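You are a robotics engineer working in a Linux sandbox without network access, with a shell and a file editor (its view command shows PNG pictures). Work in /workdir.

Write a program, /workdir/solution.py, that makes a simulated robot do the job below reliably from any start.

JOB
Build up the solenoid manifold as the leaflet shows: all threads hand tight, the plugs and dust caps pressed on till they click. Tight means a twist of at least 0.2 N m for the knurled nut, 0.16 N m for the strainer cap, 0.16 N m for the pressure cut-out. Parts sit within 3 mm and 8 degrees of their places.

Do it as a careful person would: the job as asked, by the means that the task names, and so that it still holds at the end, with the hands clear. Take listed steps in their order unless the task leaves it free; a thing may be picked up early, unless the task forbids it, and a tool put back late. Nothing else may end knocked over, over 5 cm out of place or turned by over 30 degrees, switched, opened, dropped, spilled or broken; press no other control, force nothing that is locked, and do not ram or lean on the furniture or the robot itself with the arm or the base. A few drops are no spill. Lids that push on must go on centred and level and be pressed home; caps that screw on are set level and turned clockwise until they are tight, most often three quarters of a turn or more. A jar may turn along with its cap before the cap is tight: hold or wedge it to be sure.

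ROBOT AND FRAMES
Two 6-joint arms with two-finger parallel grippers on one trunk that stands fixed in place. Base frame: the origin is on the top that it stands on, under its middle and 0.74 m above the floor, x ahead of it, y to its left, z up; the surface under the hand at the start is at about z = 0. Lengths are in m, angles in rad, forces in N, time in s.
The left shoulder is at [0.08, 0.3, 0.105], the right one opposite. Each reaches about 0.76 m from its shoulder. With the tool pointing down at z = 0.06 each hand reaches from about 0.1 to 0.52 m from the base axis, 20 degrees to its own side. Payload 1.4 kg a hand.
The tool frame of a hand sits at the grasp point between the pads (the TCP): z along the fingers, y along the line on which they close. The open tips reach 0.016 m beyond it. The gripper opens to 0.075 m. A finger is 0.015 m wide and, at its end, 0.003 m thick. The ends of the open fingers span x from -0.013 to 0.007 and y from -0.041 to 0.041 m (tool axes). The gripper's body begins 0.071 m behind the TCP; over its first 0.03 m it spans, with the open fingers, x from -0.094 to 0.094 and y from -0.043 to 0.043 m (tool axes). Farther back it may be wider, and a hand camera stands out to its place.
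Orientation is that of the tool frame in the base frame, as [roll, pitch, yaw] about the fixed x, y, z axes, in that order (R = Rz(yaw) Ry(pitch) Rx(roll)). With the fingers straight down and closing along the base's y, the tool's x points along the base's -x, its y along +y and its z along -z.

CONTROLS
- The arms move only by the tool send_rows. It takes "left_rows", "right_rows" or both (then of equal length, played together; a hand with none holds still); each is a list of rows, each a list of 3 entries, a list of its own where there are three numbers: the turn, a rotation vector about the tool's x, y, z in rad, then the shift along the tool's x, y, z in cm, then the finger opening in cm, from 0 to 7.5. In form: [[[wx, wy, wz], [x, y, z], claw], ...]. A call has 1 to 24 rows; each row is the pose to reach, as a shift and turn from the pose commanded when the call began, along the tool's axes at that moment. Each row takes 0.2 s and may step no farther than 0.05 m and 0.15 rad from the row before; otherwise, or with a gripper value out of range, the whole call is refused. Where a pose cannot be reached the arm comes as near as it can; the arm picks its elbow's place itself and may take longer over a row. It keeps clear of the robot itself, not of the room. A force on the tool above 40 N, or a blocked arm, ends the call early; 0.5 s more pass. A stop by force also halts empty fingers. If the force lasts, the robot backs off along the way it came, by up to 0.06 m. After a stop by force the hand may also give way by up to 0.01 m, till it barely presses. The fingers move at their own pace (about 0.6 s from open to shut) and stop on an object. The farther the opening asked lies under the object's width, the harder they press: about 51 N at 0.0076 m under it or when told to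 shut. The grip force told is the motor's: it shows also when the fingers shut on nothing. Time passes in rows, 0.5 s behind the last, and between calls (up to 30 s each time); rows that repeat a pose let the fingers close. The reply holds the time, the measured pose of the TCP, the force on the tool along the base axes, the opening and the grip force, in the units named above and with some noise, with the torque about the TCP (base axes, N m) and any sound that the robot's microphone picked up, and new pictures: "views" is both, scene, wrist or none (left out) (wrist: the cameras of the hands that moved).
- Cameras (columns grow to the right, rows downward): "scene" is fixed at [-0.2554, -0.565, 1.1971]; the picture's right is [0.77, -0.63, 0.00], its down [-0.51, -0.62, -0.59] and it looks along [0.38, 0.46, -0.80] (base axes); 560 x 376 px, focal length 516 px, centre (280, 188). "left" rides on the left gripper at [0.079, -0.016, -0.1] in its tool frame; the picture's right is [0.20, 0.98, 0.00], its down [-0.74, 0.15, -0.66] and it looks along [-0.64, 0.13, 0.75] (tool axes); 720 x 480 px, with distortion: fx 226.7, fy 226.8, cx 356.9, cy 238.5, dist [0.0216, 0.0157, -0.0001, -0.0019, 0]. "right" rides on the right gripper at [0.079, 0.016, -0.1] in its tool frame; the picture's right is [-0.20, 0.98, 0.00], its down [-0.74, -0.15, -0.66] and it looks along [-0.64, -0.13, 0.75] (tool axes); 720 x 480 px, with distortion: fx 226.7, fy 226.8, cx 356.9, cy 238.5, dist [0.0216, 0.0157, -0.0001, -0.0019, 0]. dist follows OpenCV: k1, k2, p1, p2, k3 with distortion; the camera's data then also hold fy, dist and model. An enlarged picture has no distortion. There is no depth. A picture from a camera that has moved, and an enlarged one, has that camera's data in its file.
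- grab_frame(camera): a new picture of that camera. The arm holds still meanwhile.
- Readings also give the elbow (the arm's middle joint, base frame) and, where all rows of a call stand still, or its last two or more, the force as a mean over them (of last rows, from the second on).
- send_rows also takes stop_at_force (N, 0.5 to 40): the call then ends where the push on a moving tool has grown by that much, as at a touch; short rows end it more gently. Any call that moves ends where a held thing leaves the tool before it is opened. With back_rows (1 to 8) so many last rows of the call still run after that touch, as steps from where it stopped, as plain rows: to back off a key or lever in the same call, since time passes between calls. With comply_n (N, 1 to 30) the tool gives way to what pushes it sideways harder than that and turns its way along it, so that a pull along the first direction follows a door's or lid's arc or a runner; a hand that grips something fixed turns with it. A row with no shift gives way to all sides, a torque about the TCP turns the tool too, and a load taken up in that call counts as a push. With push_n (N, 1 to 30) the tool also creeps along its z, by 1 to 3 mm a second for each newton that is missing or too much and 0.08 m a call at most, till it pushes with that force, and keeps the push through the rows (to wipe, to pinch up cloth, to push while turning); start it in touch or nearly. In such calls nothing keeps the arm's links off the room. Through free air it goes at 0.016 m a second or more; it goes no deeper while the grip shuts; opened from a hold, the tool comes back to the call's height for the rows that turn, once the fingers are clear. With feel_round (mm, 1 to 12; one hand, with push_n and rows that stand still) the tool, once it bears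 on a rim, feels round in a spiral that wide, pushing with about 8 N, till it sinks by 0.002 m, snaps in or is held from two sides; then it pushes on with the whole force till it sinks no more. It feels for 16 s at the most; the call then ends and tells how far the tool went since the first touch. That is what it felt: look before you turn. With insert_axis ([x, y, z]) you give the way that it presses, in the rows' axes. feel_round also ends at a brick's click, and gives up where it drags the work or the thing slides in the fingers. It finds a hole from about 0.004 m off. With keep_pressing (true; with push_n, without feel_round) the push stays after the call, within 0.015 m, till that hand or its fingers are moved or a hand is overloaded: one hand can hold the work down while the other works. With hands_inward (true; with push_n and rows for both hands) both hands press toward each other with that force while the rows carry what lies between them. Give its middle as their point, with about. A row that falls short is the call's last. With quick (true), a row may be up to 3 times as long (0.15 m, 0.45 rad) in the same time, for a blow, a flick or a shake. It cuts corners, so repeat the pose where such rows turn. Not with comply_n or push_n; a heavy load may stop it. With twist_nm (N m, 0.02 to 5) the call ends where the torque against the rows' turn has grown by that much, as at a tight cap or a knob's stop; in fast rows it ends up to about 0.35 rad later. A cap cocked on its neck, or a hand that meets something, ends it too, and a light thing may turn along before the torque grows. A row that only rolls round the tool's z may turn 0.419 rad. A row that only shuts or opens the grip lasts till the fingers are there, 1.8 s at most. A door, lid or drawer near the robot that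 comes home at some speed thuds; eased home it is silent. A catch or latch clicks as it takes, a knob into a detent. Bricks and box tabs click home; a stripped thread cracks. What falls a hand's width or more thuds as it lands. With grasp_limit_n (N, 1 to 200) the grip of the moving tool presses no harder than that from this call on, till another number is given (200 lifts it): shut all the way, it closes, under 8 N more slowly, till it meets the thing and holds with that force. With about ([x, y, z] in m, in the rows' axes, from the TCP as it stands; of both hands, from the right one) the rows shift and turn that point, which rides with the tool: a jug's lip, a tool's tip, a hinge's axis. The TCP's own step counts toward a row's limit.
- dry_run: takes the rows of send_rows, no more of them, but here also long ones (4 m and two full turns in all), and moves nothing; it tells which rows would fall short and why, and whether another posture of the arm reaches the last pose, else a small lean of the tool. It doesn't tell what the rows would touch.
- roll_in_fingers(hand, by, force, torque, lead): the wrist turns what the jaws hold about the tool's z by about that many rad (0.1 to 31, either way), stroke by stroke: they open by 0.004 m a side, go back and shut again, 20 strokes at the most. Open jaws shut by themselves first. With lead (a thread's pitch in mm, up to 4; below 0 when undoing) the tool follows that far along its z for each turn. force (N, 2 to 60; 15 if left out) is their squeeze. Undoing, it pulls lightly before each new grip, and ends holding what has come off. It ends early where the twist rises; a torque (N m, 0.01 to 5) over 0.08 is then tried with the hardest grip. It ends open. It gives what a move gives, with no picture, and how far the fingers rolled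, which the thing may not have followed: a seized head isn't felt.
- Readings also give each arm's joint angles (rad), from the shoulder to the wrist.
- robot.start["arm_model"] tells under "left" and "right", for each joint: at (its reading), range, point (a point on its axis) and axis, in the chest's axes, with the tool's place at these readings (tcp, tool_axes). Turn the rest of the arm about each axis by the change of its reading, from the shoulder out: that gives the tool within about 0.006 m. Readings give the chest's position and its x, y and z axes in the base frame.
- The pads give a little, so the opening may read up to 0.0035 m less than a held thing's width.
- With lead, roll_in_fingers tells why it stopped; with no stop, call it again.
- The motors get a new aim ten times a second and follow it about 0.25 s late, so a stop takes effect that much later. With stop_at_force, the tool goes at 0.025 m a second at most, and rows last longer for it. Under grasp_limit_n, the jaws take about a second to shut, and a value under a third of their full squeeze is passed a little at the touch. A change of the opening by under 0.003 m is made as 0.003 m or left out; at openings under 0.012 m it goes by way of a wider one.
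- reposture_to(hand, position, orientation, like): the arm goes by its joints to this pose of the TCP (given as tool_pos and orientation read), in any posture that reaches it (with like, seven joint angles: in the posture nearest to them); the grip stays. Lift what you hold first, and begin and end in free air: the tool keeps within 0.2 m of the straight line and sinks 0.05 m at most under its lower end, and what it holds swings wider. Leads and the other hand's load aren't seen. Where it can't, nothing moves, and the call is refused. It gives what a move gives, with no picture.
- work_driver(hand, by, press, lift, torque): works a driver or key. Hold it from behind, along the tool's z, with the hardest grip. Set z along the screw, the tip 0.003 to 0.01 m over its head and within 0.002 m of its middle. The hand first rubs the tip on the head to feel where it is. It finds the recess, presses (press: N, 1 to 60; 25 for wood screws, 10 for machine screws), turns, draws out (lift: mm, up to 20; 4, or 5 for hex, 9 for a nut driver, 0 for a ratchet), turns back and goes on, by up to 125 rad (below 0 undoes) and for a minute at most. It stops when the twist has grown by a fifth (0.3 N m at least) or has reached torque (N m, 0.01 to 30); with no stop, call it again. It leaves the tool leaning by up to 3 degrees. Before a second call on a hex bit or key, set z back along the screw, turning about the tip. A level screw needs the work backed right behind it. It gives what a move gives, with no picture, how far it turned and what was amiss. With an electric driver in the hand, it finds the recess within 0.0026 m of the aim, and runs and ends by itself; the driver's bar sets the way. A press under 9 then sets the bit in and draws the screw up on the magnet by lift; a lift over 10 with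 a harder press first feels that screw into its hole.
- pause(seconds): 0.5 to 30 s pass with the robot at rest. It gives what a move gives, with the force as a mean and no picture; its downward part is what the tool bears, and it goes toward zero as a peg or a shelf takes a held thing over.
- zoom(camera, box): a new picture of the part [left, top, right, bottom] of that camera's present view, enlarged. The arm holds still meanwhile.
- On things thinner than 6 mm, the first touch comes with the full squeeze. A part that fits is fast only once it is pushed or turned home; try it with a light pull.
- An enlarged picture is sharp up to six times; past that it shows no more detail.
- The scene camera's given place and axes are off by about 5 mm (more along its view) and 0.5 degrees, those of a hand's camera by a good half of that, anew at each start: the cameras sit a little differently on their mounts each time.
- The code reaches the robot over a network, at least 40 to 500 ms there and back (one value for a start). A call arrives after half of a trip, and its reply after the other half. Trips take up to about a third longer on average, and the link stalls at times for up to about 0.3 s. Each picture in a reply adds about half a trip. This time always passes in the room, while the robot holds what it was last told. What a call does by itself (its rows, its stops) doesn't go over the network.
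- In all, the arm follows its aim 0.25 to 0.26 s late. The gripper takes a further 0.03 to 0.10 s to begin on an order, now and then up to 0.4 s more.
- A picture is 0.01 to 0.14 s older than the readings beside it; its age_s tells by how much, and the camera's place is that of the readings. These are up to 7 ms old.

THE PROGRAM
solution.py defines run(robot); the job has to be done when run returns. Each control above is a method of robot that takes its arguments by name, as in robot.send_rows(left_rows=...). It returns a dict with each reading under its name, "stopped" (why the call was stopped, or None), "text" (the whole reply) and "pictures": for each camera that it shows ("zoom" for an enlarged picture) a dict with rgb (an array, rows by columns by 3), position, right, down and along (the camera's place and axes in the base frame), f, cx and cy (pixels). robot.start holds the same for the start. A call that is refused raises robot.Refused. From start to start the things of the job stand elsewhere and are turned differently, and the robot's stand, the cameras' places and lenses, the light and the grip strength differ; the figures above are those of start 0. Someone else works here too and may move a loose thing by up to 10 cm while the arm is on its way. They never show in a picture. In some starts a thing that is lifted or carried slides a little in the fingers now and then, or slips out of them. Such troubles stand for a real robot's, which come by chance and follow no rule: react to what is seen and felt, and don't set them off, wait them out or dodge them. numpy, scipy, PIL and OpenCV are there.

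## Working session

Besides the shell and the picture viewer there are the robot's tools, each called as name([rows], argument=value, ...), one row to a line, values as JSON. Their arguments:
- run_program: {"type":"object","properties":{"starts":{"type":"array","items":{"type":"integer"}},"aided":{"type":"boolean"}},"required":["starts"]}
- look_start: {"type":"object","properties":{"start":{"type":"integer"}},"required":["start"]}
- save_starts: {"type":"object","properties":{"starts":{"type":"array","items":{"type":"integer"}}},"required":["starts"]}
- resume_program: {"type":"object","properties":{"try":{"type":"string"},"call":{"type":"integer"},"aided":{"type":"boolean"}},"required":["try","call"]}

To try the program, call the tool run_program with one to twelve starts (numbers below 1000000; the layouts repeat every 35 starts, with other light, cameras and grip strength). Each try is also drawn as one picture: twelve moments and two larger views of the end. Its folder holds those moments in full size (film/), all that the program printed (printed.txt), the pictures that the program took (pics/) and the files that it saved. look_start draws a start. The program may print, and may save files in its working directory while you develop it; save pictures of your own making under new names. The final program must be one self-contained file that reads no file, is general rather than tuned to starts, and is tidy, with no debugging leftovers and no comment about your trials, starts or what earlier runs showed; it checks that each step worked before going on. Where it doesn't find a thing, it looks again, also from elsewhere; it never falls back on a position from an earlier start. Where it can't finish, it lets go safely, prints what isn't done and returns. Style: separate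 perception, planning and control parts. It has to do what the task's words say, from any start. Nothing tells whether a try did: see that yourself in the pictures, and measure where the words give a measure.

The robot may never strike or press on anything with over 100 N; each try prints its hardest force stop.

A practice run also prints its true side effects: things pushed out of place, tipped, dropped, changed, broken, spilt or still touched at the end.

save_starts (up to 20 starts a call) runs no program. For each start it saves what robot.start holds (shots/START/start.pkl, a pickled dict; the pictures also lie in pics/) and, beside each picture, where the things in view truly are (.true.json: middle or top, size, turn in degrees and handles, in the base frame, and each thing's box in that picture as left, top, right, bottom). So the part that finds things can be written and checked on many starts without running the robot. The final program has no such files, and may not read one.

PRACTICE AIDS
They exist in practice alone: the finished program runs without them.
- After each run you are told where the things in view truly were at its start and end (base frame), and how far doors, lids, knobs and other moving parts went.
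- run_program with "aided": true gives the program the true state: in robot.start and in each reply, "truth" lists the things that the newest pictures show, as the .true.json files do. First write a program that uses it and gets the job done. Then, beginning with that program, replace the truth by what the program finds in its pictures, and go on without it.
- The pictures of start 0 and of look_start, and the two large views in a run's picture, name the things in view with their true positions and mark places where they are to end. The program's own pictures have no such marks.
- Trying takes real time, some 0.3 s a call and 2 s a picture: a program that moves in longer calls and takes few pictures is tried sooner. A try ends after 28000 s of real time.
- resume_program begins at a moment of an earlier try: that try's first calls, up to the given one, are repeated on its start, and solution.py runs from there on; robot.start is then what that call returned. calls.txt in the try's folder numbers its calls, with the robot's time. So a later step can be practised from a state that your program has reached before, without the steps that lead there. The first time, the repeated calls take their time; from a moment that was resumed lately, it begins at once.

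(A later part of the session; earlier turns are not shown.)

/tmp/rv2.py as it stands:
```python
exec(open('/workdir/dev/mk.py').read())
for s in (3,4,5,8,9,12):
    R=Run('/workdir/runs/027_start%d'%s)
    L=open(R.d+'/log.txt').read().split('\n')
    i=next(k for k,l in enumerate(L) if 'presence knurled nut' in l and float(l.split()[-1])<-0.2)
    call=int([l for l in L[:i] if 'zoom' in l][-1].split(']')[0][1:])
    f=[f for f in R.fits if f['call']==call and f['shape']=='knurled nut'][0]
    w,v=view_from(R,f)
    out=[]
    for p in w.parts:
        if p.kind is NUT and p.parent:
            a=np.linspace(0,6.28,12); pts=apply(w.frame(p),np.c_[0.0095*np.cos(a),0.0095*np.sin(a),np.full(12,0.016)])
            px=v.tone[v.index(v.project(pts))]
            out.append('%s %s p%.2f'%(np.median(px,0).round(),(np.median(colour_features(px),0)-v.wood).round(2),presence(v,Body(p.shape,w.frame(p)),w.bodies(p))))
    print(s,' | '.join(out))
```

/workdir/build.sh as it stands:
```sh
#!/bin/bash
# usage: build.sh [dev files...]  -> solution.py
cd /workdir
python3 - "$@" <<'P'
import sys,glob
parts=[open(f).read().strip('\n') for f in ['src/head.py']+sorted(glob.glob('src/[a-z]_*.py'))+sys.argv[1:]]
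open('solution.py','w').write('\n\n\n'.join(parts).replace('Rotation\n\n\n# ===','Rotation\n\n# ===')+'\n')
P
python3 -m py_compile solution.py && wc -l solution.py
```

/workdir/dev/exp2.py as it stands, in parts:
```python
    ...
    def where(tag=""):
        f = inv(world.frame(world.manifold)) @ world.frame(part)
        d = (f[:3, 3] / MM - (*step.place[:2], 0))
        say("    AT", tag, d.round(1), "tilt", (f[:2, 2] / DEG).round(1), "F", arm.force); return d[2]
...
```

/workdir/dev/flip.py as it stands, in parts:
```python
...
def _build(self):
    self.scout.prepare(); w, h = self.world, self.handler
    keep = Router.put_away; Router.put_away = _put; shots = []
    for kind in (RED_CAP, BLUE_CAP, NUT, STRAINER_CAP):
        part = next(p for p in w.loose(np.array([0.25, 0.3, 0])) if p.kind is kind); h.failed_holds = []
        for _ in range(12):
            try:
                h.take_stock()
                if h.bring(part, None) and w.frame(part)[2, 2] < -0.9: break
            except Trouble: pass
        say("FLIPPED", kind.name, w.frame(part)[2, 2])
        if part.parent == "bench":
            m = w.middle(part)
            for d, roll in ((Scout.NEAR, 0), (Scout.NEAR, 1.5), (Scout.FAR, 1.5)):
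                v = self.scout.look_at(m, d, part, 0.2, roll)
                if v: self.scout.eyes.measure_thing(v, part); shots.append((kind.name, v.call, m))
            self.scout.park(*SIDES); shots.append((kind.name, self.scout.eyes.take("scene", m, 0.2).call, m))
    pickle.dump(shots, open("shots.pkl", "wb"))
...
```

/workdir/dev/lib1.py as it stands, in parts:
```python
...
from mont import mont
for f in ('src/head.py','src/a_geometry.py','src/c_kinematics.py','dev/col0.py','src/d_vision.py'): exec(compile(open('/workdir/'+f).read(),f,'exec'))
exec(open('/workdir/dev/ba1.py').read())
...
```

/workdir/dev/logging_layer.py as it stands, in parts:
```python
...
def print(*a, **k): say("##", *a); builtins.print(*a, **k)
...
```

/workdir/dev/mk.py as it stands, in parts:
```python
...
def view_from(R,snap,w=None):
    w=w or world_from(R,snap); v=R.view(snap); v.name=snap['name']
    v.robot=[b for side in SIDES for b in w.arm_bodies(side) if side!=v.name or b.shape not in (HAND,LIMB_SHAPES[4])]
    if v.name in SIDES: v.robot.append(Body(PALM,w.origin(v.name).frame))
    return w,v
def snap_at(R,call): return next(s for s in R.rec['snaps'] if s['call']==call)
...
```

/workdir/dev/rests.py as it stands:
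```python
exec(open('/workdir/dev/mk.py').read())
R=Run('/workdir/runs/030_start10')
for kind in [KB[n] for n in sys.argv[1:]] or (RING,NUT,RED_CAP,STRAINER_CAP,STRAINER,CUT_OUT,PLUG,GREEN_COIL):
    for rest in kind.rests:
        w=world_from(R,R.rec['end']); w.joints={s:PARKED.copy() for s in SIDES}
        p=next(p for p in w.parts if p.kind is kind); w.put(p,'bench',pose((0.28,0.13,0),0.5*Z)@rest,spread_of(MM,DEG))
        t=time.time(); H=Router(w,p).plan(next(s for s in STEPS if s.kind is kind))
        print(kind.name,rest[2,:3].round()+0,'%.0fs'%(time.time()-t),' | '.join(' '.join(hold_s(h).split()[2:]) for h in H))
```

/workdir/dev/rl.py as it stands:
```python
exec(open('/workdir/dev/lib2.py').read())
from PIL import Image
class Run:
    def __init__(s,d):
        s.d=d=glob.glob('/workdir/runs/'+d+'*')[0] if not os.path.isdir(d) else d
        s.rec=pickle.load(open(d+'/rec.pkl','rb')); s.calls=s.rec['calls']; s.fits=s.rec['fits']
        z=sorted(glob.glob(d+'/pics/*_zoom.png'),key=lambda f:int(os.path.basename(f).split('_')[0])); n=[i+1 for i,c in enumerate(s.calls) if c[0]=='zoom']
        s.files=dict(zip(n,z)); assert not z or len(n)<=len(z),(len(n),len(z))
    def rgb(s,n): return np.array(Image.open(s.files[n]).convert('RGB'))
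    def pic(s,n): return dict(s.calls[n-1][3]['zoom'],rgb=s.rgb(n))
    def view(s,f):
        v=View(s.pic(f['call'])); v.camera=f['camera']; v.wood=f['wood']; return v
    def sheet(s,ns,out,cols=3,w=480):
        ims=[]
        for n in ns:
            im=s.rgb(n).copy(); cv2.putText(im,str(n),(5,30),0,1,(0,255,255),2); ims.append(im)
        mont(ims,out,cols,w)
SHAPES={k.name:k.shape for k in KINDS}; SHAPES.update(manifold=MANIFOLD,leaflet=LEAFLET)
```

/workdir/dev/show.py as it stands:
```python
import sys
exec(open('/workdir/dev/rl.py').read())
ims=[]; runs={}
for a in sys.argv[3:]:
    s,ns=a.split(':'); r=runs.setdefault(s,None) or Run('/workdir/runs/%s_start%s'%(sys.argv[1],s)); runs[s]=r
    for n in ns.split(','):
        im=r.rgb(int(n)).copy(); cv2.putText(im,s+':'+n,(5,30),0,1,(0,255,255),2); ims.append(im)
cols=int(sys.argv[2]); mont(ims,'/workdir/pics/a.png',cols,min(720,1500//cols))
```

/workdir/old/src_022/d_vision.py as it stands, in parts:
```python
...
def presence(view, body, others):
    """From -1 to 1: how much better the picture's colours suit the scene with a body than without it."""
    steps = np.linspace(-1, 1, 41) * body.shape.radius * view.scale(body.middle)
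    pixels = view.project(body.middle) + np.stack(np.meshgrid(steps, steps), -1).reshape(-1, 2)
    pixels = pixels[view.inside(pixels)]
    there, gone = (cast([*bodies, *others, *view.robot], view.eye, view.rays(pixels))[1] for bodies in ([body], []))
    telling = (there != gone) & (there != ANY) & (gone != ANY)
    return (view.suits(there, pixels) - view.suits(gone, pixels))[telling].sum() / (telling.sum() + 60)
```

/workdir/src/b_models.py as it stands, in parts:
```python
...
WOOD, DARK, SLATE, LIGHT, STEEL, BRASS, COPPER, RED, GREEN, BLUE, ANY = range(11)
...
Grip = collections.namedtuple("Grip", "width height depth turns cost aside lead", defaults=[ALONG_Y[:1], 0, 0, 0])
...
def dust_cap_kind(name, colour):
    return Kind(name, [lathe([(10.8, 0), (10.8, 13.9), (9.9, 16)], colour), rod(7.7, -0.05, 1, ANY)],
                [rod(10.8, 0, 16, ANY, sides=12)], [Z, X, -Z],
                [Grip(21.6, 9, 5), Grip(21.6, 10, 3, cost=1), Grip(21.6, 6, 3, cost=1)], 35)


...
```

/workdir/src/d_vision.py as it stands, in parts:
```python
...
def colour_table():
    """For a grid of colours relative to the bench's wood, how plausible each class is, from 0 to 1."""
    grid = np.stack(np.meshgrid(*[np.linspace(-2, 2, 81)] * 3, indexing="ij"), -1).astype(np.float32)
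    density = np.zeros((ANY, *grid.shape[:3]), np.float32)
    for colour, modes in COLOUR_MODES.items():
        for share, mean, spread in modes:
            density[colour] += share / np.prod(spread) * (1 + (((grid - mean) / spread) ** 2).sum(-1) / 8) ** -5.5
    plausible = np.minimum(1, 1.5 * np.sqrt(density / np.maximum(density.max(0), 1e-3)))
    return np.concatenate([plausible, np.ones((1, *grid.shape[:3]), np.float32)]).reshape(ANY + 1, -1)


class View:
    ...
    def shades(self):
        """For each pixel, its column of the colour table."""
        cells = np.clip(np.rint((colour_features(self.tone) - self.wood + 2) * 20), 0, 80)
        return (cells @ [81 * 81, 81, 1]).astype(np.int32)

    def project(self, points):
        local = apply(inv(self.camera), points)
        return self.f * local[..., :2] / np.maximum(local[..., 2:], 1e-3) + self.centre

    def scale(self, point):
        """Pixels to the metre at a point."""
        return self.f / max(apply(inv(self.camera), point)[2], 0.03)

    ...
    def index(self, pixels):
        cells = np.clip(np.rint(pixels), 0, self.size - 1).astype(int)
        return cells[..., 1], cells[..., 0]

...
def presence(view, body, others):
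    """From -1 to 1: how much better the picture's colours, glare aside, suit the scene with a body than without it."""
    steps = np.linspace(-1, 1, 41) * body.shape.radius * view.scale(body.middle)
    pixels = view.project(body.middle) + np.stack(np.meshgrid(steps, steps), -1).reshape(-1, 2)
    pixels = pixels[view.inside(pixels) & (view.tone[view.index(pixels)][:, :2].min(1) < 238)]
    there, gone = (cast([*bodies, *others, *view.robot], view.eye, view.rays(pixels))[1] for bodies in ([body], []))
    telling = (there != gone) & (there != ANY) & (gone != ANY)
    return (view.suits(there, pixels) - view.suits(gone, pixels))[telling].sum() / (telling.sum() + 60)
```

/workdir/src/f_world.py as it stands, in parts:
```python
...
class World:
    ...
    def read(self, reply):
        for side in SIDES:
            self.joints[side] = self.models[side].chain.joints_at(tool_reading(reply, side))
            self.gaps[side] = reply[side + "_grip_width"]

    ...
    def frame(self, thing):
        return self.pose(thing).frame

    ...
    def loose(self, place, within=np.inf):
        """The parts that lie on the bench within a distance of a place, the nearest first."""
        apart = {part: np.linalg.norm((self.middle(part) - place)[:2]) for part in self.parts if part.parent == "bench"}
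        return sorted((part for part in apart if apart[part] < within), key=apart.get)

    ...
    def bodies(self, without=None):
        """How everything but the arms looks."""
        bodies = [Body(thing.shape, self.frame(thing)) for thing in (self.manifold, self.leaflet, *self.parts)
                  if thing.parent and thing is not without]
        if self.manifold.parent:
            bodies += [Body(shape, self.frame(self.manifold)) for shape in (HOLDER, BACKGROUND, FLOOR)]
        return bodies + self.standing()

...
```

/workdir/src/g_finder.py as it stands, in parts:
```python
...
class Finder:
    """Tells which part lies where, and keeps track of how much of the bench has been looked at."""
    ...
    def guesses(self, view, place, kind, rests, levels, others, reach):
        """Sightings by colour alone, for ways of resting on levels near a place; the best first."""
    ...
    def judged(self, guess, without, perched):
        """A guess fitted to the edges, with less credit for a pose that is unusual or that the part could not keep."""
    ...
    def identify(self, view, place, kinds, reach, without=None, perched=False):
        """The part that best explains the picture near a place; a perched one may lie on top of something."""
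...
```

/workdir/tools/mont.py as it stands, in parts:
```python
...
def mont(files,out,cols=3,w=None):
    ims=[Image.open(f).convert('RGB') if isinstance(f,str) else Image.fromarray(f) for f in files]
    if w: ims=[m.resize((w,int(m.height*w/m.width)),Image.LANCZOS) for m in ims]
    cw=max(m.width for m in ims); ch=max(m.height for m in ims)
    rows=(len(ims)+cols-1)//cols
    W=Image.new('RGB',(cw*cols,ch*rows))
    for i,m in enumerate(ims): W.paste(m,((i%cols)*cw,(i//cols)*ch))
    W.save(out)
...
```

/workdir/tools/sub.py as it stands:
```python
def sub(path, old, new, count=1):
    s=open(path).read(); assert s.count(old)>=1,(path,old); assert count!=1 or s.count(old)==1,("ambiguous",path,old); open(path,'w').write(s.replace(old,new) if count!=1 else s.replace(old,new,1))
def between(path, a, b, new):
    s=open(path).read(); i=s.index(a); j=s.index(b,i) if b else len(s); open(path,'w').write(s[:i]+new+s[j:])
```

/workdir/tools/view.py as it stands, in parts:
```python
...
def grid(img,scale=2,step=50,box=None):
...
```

```bash
cd /workdir && python3 - <<'E'
exec(open('tools/sub.py').read())
p='src/b_models.py'
sub(p,'''Grip(21.6, 10, 3, cost=1), Grip(21.6, 6, 3, cost=1)], 35)''','''*[Grip(21.6, height, 2.5, cost=1, lead=2.5) for height in (5, 11)]], 35)''')
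E
python3 dev/rests.py "red dust cap"; grep -n "cand.*nut" runs/031_start10/log.txt | sed -n 1,12p | cut -c1-100;  sed -i 's/for kind in (RED_CAP, BLUE_CAP, NUT, STRAINER_CAP)/for kind in (RED_CAP, BLUE_CAP, PLUG, CUT_OUT)/' dev/flip.py; ./build.sh dev/logging_layer.py dev/flip.py
```

```text
red dust cap [0. 0. 1.] 1s t-7 o9 c1.2 | t-7 o4 c1.0
red dust cap [1. 0. 0.] 2s t-52 o9 c3.3 | t37 o9 c2.2 | t-7 o9 c0.4 | t-7 o4 c1.0
red dust cap [ 0.  0. -1.] 3s t37 o9 c2.6 | t-52 o9 c2.6 | t-52 o9 c2.4 | t37 o9 c2.3 | t-7 o9 c0.4 | t-7 o4 c1.0
92:    cand 46 [ 228. -210.] knurled nut up [0. 0. 1.] m256 q0.70  cpu 0.6
108:    cand 54 [ 480. -414.] knurled nut up [0. 0. 1.] m605 q0.94  cpu 0.3
133:    cand 59 [ 363. -492.] knurled nut up [0. 0. 1.] m51 q0.00  cpu 0.3
141:    cand 63 [ 363. -429.] knurled nut up [0. 0. 1.] m43 q0.00  cpu 0.3
143:    cand 64 [ 366. -360.] knurled nut up [0. 0. 1.] m64 q0.20  cpu 2.4
147:    cand 66 [ 450. -420.] knurled nut up [0. 0. 1.] m87 q0.44  cpu 2.4
149:    cand 67 [ 468. -432.] knurled nut up [0. 0. 1.] m103 q0.41  cpu 2.4
154:    cand 70 [ 174. -219.] knurled nut up [0. 0. 1.] m618 q0.85  cpu 0.6
156:    cand 71 [249. -54.] knurled nut up [0. 0. 1.] m105 q0.03  cpu 2.8
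160:    cand 73 [ 246. -231.] knurled nut up [0. 0. 1.] m70 q0.39  cpu 2.4
248:    cand 91 [ 233. -213.] knurled nut up [0. 0. 1.] m0 q0.00  cpu 0.1
271:    cand 107 [ 366. -489.] knurled nut up [0. 0. 1.] m36 q0.00  cpu 0.3
2643 solution.py
```

```bash
cd /workdir && sed -n 240,250p runs/031_start10/log.txt | cut -c1-140; python3 dev/show.py 031 3 10:73,91,201,203,225,298
```

```text
[88 133s] send r 17  gap 75.0 g 0.0 F [1.2, -0.8, 0.1] T [-0.03, -0.03, -0.01]  
    arrive [ 6.  6. -6. -1. -1.  6.] cpu 0.0
[89] zoom scene
  plan knurled nut cpu 2.0 r(0.235 -0.220) t37 o9 c1.6 | r(0.243 0.034) t-52 o9 c2.0 | l(0.254 0.053) t-52 o5 c2.7 | l(0.109 0.070) t37 o9 c
== inspect knurled nut [ 232.8 -213.1    8. ] 133s
[90 138s] send r 11 {'grasp_limit_n': 50} gap 75.0 g 0.1 F [0.0, -1.1, 1.0] T [-0.02, 0.0, 0.02]  
    arrive [ 3. -2. -7. -1.  7. -2.] cpu 0.0
[91] zoom right
    cand 91 [ 233. -213.] knurled nut up [0. 0. 1.] m0 q0.00  cpu 0.1
!! TROUBLE the knurled nut is not where it was < inspect < bring < _build < run < <module> < _run_code < _run_module_as_main
== search {} ['knurled nut']
```

View /workdir/pics/a.png

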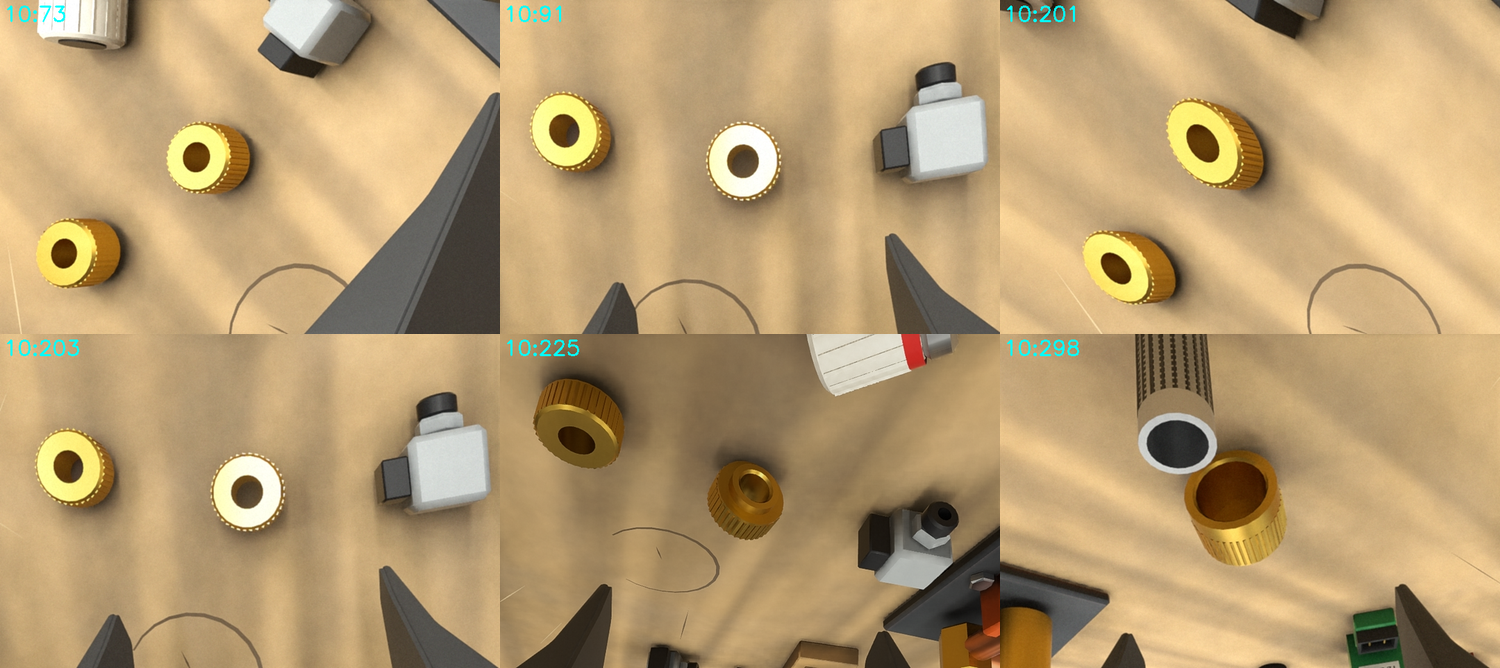

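```bash
cd /workdir && python3 - <<'E'
exec(open('tools/sub.py').read())
p='src/d_vision.py'
sub(p,'''picture's colours, glare aside, suit''','''picture's colours suit''')
sub(p,''' & (view.tone[view.index(pixels)][:, :2].min(1) < 238)]''',''']''')
sub(p,'''    """For a grid of colours relative to the bench's wood, how plausible each class is, from 0 to 1."""''','''    """For a grid of colours relative to the bench's wood, and last for glare, how plausible each class is, from 0 to 1."""''')
sub(p,'''    return np.concatenate([plausible, np.ones((1, *grid.shape[:3]), np.float32)]).reshape(ANY + 1, -1)
''','''    table = np.concatenate([plausible, np.ones((1, *grid.shape[:3]), np.float32)]).reshape(ANY + 1, -1)
    return np.c_[table, np.isin(range(ANY + 1), (LIGHT, STEEL, BRASS, COPPER, ANY))]
''')
sub(p,'''        return (cells @ [81 * 81, 81, 1]).astype(np.int32)''','''        return np.where((self.tone > (236, 236, 190)).all(-1), -1, cells @ [81 * 81, 81, 1]).astype(np.int32)''')
E
./build.sh dev/logging_layer.py dev/flip.py; python3 /tmp/rv2.py | sed 's/\[[^]]*\]//g'; python3 -c "
exec(open('/workdir/dev/mk.py').read()); print(colour_table().dtype)"
```

```text
2644 solution.py
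3   p0.26 |   p0.62 |   p0.74
4   p0.77 |   p0.72 |   p0.27
5   p0.23 |   p0.51 |   p0.65
8   p0.41 |   p0.19 |   p0.42
9   p0.20 |   p0.36 |   p0.42
12   p0.71 |   p0.75 |   p0.16
float32
```

run_program(starts=[14,15], aided=true)

```text
start 14: the program ran to its end; ended at 749 s after 351 calls; force stops 0; side effects: none; picture: runs/032_start14/film.png
truly, at the start (base frame, m): seal ring middle [0.347, 0.421, 0.004], turned -25.0 degrees; valve coil middle [0.351, 0.242, 0.02], turned 66.0 degrees; seal ring middle [0.244, 0.282, 0.004], turned -94.0 degrees; valve coil middle [0.187, 0.361, 0.02], turned -53.0 degrees; seal ring middle [0.023, 0.143, 0.004], turned 168.0 degrees; valve coil middle [0.475, 0.269, 0.02], turned -52.0 degrees; mesh strainer middle [0.421, 0.407, 0.024], turned 46.0 degrees; knurled nut middle [0.069, -0.092, 0.008], turned 129.0 degrees; coil plug middle [0.451, -0.004, 0.013], turned 13.0 degrees; knurled nut middle [0.24, -0.081, 0.008], turned -77.0 degrees; coil plug middle [0.174, -0.314, 0.013], turned -16.0 degrees; knurled nut middle [0.234, -0.164, 0.008], turned -158.0 degrees; coil plug middle [0.213, -0.407, 0.013], turned -4.0 degrees; strainer cap middle [0.233, 0.083, 0.014], turned 46.0 degrees; pressure cut-out middle [0.458, -0.093, 0.013], turned -131.0 degrees; dust cap middle [0.304, -0.55, 0.008], turned -52.0 degrees
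truly, at the end (base frame, m): seal ring middle [0.347, 0.421, 0.004], turned -25.0 degrees; valve coil middle [0.351, 0.242, 0.02], turned 66.0 degrees; valve coil middle [0.187, 0.361, 0.02], turned -53.0 degrees; seal ring middle [0.023, 0.143, 0.004], turned 168.0 degrees; valve coil middle [0.475, 0.269, 0.02], turned -52.0 degrees; mesh strainer middle [0.421, 0.407, 0.024], turned 46.0 degrees; knurled nut middle [0.069, -0.092, 0.008], turned 129.0 degrees; coil plug middle [0.275, -0.543, 0.018], turned 61.0 degrees; knurled nut middle [0.24, -0.081, 0.008], turned -77.0 degrees; coil plug middle [0.174, -0.314, 0.013], turned -16.0 degrees; knurled nut middle [0.234, -0.164, 0.008], turned -158.0 degrees; coil plug middle [0.213, -0.407, 0.013], turned -4.0 degrees; strainer cap middle [0.233, 0.083, 0.014], turned 46.0 degrees; pressure cut-out middle [0.204, 0.005, 0.023], turned 150.0 degrees; dust cap middle [0.144, -0.539, 0.008], turned -75.0 degrees; dust cap middle [0.442, -0.479, 0.008], turned 35.0 degrees
end 748s cpu 149

start 15: the program ran to its end; ended at 1008 s after 462 calls; force stops 0; side effects: none; picture: runs/032_start15/film.png
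truly, at the start (base frame, m): seal ring middle [0.535, 0.392, 0.004], turned -109.0 degrees; valve coil middle [0.398, 0.481, 0.02], turned 97.0 degrees; seal ring middle [0.399, 0.373, 0.004], turned -82.0 degrees; valve coil middle [0.134, 0.466, 0.02], turned 58.0 degrees; seal ring middle [0.463, 0.121, 0.004], turned 178.0 degrees; valve coil middle [0.231, 0.232, 0.02], turned 86.0 degrees; mesh strainer middle [0.254, 0.403, 0.024], turned 158.0 degrees; knurled nut middle [0.138, 0.169, 0.008], turned -54.0 degrees; knurled nut middle [0.505, -0.305, 0.008], turned 87.0 degrees; coil plug middle [0.464, -0.006, 0.013], turned 126.0 degrees; knurled nut middle [0.232, 0.135, 0.008], turned 150.0 degrees; coil plug middle [0.21, -0.058, 0.013], turned 55.0 degrees; strainer cap middle [0.478, 0.063, 0.014], turned -55.0 degrees; pressure cut-out middle [0.351, -0.27, 0.013], turned 120.0 degrees; dust cap middle [0.158, 0.097, 0.008], turned -63.0 degrees; dust cap middle [0.117, -0.128, 0.008], turned 127.0 degrees
truly, at the end (base frame, m): seal ring middle [0.535, 0.392, 0.004], turned -109.0 degrees; valve coil middle [0.398, 0.481, 0.02], turned 97.0 degrees; seal ring middle [0.399, 0.373, 0.004], turned -82.0 degrees; valve coil middle [0.134, 0.466, 0.02], turned 58.0 degrees; seal ring middle [0.463, 0.121, 0.004], turned 178.0 degrees; valve coil middle [0.231, 0.232, 0.02], turned 86.0 degrees; mesh strainer middle [0.254, 0.403, 0.024], turned 158.0 degrees; knurled nut middle [0.138, 0.169, 0.008], turned -54.0 degrees; knurled nut middle [0.505, -0.305, 0.008], turned 87.0 degrees; coil plug middle [0.464, -0.006, 0.013], turned 126.0 degrees; knurled nut middle [0.232, 0.135, 0.008], turned 150.0 degrees; coil plug middle [0.381, -0.161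, 0.018], turned 56.0 degrees; strainer cap middle [0.478, 0.063, 0.014], turned -55.0 degrees; pressure cut-out middle [0.382, -0.31, 0.023], turned -149.0 degrees; dust cap middle [0.232, 0.048, 0.008], turned -74.0 degrees; plug holder middle [0.254, -0.211, 0.011], turned -84.0 degrees
end 1007s cpu 218
```

```bash
cd /workdir && for s in 14 15; do awk '/== searched/{a=1} a' runs/032_start$s/log.txt | grep -E "TROUBLE|FLIPPED|cand" | awk '/cand/&&/ m-?[0-9]?[0-9] /{next} {print}' | sed 's/cpu.*//; s/ *cand [0-9]* \[[^]]*\]//; s/< bring.*//; s/\.//2g' | cut -c1-70 | tr '\n' ';'; echo; done; cat > dev/flip_eval.py <<'E'
exec(open('/workdir/dev/mk.py').read())
def cases():
    for d in ('031_start10','031_start11','032_start14','032_start15'):
        R=Run('/workdir/runs/'+d)
        for name,call,m in pickle.load(open(R.d+'/shots.pkl','rb')):
            w,v=view_from(R,snap_at(R,call)); p=w.loose(m)[0]
            yield d,call,w,v,p,m
if __name__=='__main__':
  ims=[]
  for d,call,w,v,p,m in cases():
    class E: world=w
    F=Finder(E); K=p.kind; out={}
    for g in F.guesses(v,m,K,K.rests,{0},w.bodies(p),0.015):
        if abs(g.frame[2,2])>0.9:
            j=F.judged(g,p,False) if g.merit>0 else g; out[round(g.frame[2,2])]='m%.0f q%.2f'%(g.merit,j.quality)
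    b=F.identify(v,m,[K],0.015,p)
    print(d[-2:],call,v.name[0],K.name,'true',round(w.frame(p)[2,2]),'up',out.get(1),'down',out.get(-1),'' if abs(b.frame[2,2]-w.frame(p)[2,2])<0.1 else 'WRONG')
    if w.frame(p)[2,2]<0 and d[-2:] in ('10','14'):
        q=v.project(m); h=0.035*v.scale(m); ims.append(cv2.warpAffine(v.rgb,np.array([[90/h,0,90-q[0]*90/h],[0,90/h,90-q[1]*90/h]]),(180,180),flags=cv2.INTER_CUBIC))
  mont(ims,'pics/a.png',8,180)
E
python3 dev/flip_eval.py | sed 's/dust cap/cap/; s/knurled //; s/pressure //'
```

```text
 red dust cap up [0. 0 1] m409 q083  ; red dust cap up [1. 0 0] m303 q045  ;FLIPPED red dust cap -1.0; blue dust cap up [0. 0 1] m416 q093  ; blue dust cap up [1. 0 1] m346 q045 LEAN ; blue dust cap up [0. 0 1] m329 q065  ; blue dust cap up [1. 0 0] m360 q063  ;FLIPPED blue dust cap -1.0; coil plug up [1. 0 0] m874 q079  ; coil plug up [1. 0 0] m891 q066  ; coil plug up [0. 0 1] m561 q056 LEAN ; coil plug up [ 0. -1  0] m707 q071  ;FLIPPED coil plug -1.0; pressure cut-out up [1. 0 0] m684 q061  ; pressure cut-out up [1. 0 0] m700 q063  ;FLIPPED pressure cut-out -1.0;
 red dust cap up [0. 0 1] m305 q079  ; red dust cap up [0. 0 1] m350 q055 LEAN ; red dust cap up [1. 0 0] m272 q053  ;FLIPPED red dust cap -1.0; blue dust cap up [0. 0 1] m421 q077  ; blue dust cap up [0. 0 1] m376 q055 LEAN ;!! TROUBLE no hand can get at the blue dust cap and bring it to its pl;!! TROUBLE no hand can get at the blue dust cap and bring it to its pl;!! TROUBLE no hand can get at the blue dust cap and bring it to its pl;!! TROUBLE no hand can get at the blue dust cap and bring it to its pl;!! TROUBLE no hand can get at the blue dust cap and bring it to its pl;!! TROUBLE no hand can get at the blue dust cap and bring it to its pl;!! TROUBLE no hand can get at the blue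 dust cap and bring it to its pl;FLIPPED blue dust cap 0.14490997998256758; coil plug up [1. 0 0] m823 q077  ; coil plug up [1. 0 0] m862 q072  ; coil plug up [0. 0 1] m837 q075  ; blue dust cap up [1. 0 0] m426 q052 LEAN ; blue coil up [1. 0 0] m411 q022 LEAN ; blue dust cap up [1. 0 1] m446 q048 LEAN ; blue dust cap up [1. 0 0] m319 q061  ; blue dust cap up [0. 0 1] m121 q014  ; coil plug up [ 0. -1  0] m441 q056 LEAN ; coil plug up [ 0. -1  0] m599 q058  ;FLIPPED coil plug -1.0; pressure cut-out up [1. 0 0] m802 q064  ;!! TROUBLE stopped in row 6 (right hand): the held thing left the tool; pressure cut-out up [1. 0 0] m700 q062  ; pressure cut-out up [1. 0 0] m798 q063  ; pressure cut-out up [1. 0 0] m629 q066  ;FLIPPED pressure cut-out -1.0;
10 75 r red cap true 1 up m405 q0.90 down m420 q0.43 
10 77 r red cap true 1 up m409 q0.89 down m426 q0.45 
10 79 r red cap true 1 up m415 q0.89 down m425 q0.45 
10 81 s red cap true 1 up m410 q0.98 down m408 q0.49 
10 83 r blue cap true 1 up m412 q0.87 down m427 q0.41 
10 85 r blue cap true 1 up m415 q0.88 down m424 q0.41 
10 87 r blue cap true 1 up m413 q0.86 down m429 q0.42 
10 89 s blue cap true 1 up m378 q0.97 down m375 q0.45 
10 247 r nut true -1 up m385 q0.36 down m402 q0.38 
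10 249 r nut true -1 up m406 q0.44 down m422 q0.46 
10 251 r nut true -1 up m432 q0.56 down m449 q0.51 
10 253 s nut true -1 up m317 q0.60 down m322 q0.56 WRONG
10 320 l strainer cap true -1 up m1179 q0.80 down m1257 q0.69 WRONG
10 322 l strainer cap true -1 up m1191 q0.81 down m1243 q0.70 WRONG
10 324 l strainer cap true -1 up m1204 q0.83 down m1250 q0.72 WRONG
10 326 s strainer cap true -1 up m795 q0.84 down m775 q0.80 WRONG
11 62 r red cap true 1 up m390 q0.84 down m418 q0.39 
11 64 r red cap true 1 up m407 q0.82 down m420 q0.40 
11 66 r red cap true 1 up m416 q0.82 down m427 q0.36 
11 68 s red cap true 1 up m357 q0.97 down m363 q0.50 
11 70 r blue cap true 1 up m403 q0.85 down m419 q0.35 
11 72 r blue cap true 1 up m415 q0.87 down m424 q0.37 
11 74 r blue cap true 1 up m406 q0.85 down m422 q0.38 
11 76 s blue cap true 1 up m340 q0.95 down m336 q0.47 
11 152 l nut true -1 up m658 q0.76 down m602 q0.61 WRONG
11 154 l nut true -1 up m645 q0.59 down m632 q0.61 
11 156 l nut true -1 up m649 q0.73 down m650 q0.62 WRONG
11 158 s nut true -1 up m450 q0.81 down m451 q0.55 WRONG
11 204 l strainer cap true -1 up m1188 q0.83 down m1193 q0.52 WRONG
11 206 l strainer cap true -1 up m1054 q0.82 down m1062 q0.46 WRONG
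11 208 l strainer cap true -1 up m1244 q0.88 down m1281 q0.48 WRONG
11 210 s strainer cap true -1 up m882 q0.93 down m908 q0.54 WRONG
14 118 r red cap true -1 up m407 q0.74 down m399 q0.30 WRONG
14 121 r red cap true -1 up m330 q0.87 down m353 q0.40 WRONG
14 123 r red cap true -1 up m395 q0.87 down m393 q0.42 WRONG
14 125 s red cap true -1 up m0 q0.00 down m0 q0.00 WRONG
14 208 r blue cap true -1 up m412 q0.62 down m416 q0.47 WRONG
14 210 r blue cap true -1 up m307 q0.56 down m335 q0.61 
14 212 r blue cap true -1 up m341 q0.62 down m368 q0.65 
14 214 s blue cap true -1 up m351 q0.96 down m352 q0.75 WRONG
14 295 r coil plug true -1 up m421 q0.12 down m722 q0.41 
14 297 r coil plug true -1 up m629 q0.66 down m649 q0.54 WRONG
14 299 r coil plug true -1 up m528 q0.24 down m809 q0.45 
14 301 s coil plug true -1 up m538 q0.39 down m945 q0.75 
14 345 l cut-out true -1 up m-0 q0.00 down m168 q0.11 
14 347 l cut-out true -1 up m-0 q0.00 down m151 q0.05 
14 349 l cut-out true -1 up m-0 q0.00 down m189 q0.14 
14 351 s cut-out true -1 up m-0 q0.00 down m325 q0.52 
15 173 l red cap true -1 up m310 q0.76 down m343 q0.33 WRONG
15 175 l red cap true -1 up m322 q0.77 down m351 q0.34 WRONG
15 177 l red cap true -1 up m343 q0.78 down m356 q0.31 WRONG
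15 180 s red cap true -1 up m395 q0.97 down m395 q0.47 WRONG
15 383 r coil plug true -1 up m343 q0.09 down m626 q0.40 
15 385 r coil plug true -1 up m544 q0.21 down m526 q0.60 
15 387 r coil plug true -1 up m416 q0.13 down m616 q0.52 
15 389 s coil plug true -1 up m0 q0.00 down m0 q0.00 WRONG
15 456 r cut-out true -1 up m0 q0.00 down m68 q-0.14 
15 458 r cut-out true -1 up m0 q0.00 down m87 q0.00 
15 460 r cut-out true -1 up m-0 q0.00 down m91 q-0.06 
15 462 s cut-out true -1 up m-0 q0.00 down m66 q-0.17 
```

View /workdir/pics/a.png

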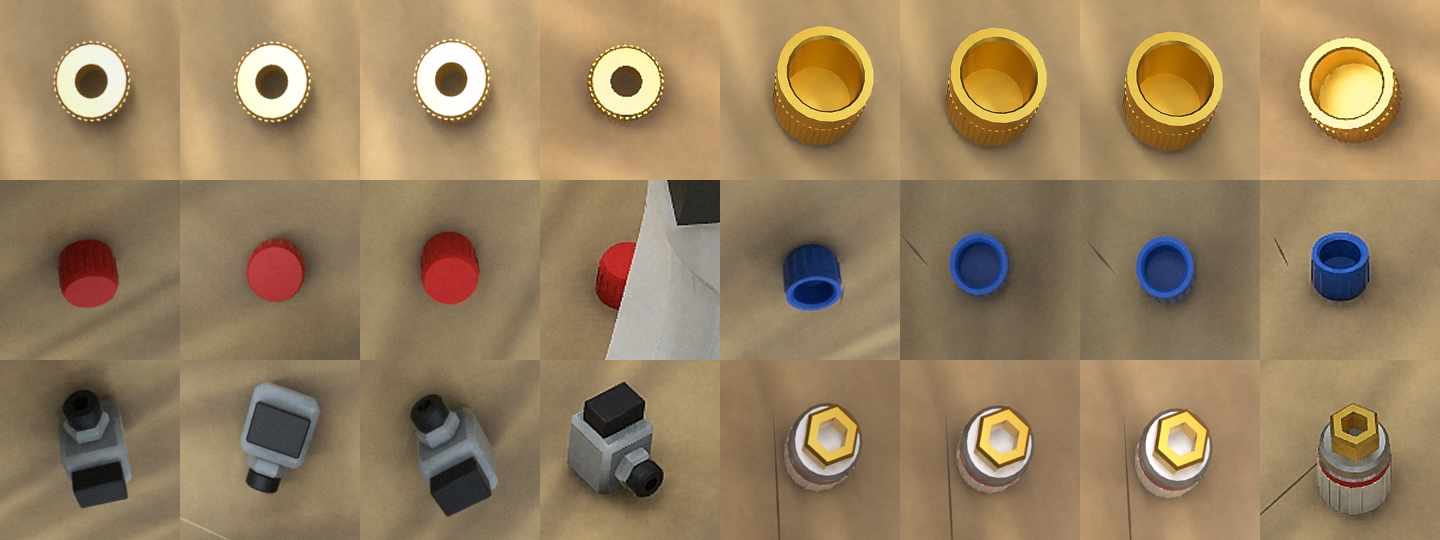

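```bash
cd /workdir && cat dev/ident_eval.py | head -50; sed -n 1,12p dev/batch.py
```

```text
exec(open('/workdir/dev/mk.py').read())
__name__='x'; exec(open('/workdir/dev/surv_eval.py').read().split('\n',1)[1]); __name__='__main__'
class E0: pass
def finder_for(R,call):
    w,v=view_from(R,snap_at(R,call)); e=E0(); e.world=w; return Finder(e),w,v
def evaluate(d):
    R=Run(d); T=truths(R); out=[]
    # gauge
    errs=[]
    for name,parent,f in R.rec['end']['things']:
        if name in KB:
            c=apply(f,KB[name].hull.middle); t=min(T,key=lambda t:np.linalg.norm(t['centre']-c)); errs.append(c-t['centre'])
    g=np.median(errs,0)*(1,1,0)
    for s in R.rec['sights']:
        F,w,v=finder_for(R,s['call']); place=s['place']; kind=KB[s['kind']]
        me=next((p for p in w.loose(place,0.002) if p.kind is kind),None)
        t0=time.process_time()
        kinds=[kind] if me else [k for k in KINDS if k.colour==kind.colour]
        f=F.identify(v,place,kinds,0.018,me)
        c=apply(f.frame,f.kind.hull.middle)
        C=[t for t in T if t['name']==NAME.get(f.kind.name,f.kind.name)]; t=min(C,key=lambda t:np.linalg.norm(t['centre']+g-c))
        e=c-g-t['centre']; tilt=np.arccos(f.frame[2,2].clip(-1,1))/DEG
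        ok=np.linalg.norm(e)<0.014 or (f.kind.name=='blue dust cap' and f.merit>250)
        right=ok and abs(tilt-t['tilt'])<8 and (abs(e[2])<2.5*MM)
        out.append(dict(run=d,call=s['call'],cam=v.name,kind=f.kind.name,merit=f.merit,q=f.quality,flat=f.flat,ok=ok,right=right,e=e,tilt=tilt,ttilt=t['tilt'],frame=f.frame,cpu=time.process_time()-t0,me=bool(me)))
    return out
if len(sys.argv)>1:
    import multiprocessing as mp
    cv2.setNumThreads(1)
    with mp.Pool(2) as p: res=sum(p.map(evaluate,sys.argv[1:]),[])
    pickle.dump(res,open('/tmp/ident.pkl','wb'))
exec(open('/workdir/dev/rl.py').read())
from scipy.optimize import least_squares
def truth(R,n):
    T=R.calls[n-1][2].get('truth') or []
    return T.get('things',[]) if isinstance(T,dict) else T
def true_manifold(R):
    F=[f for f in R.fits if f['shape']=='manifold'][-1]; M=F['things'][0][2]
    T=[t for n in range(len(R.calls)//2,len(R.calls)) for t in truth(R,n) if 'centre' in t and t['centre'][2]>0.045 and t['name'] in('dust cap','strainer cap','seal ring','pressure cut-out')]
    spots={'dust cap':[(HOUSING,STUB),(NIPPLE,STUB)],'strainer cap':[(HOUSING,0)],'seal ring':[(x,0) for x in POSTS],'pressure cut-out':[(NIPPLE,0)]}
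    A=[];B=[]
    for t in T:
        if t['foot_top_z'][0]>{'dust cap':.058,'strainer cap':.08,'seal ring':.05,'pressure cut-out':.066}[t['name']]: continue
```

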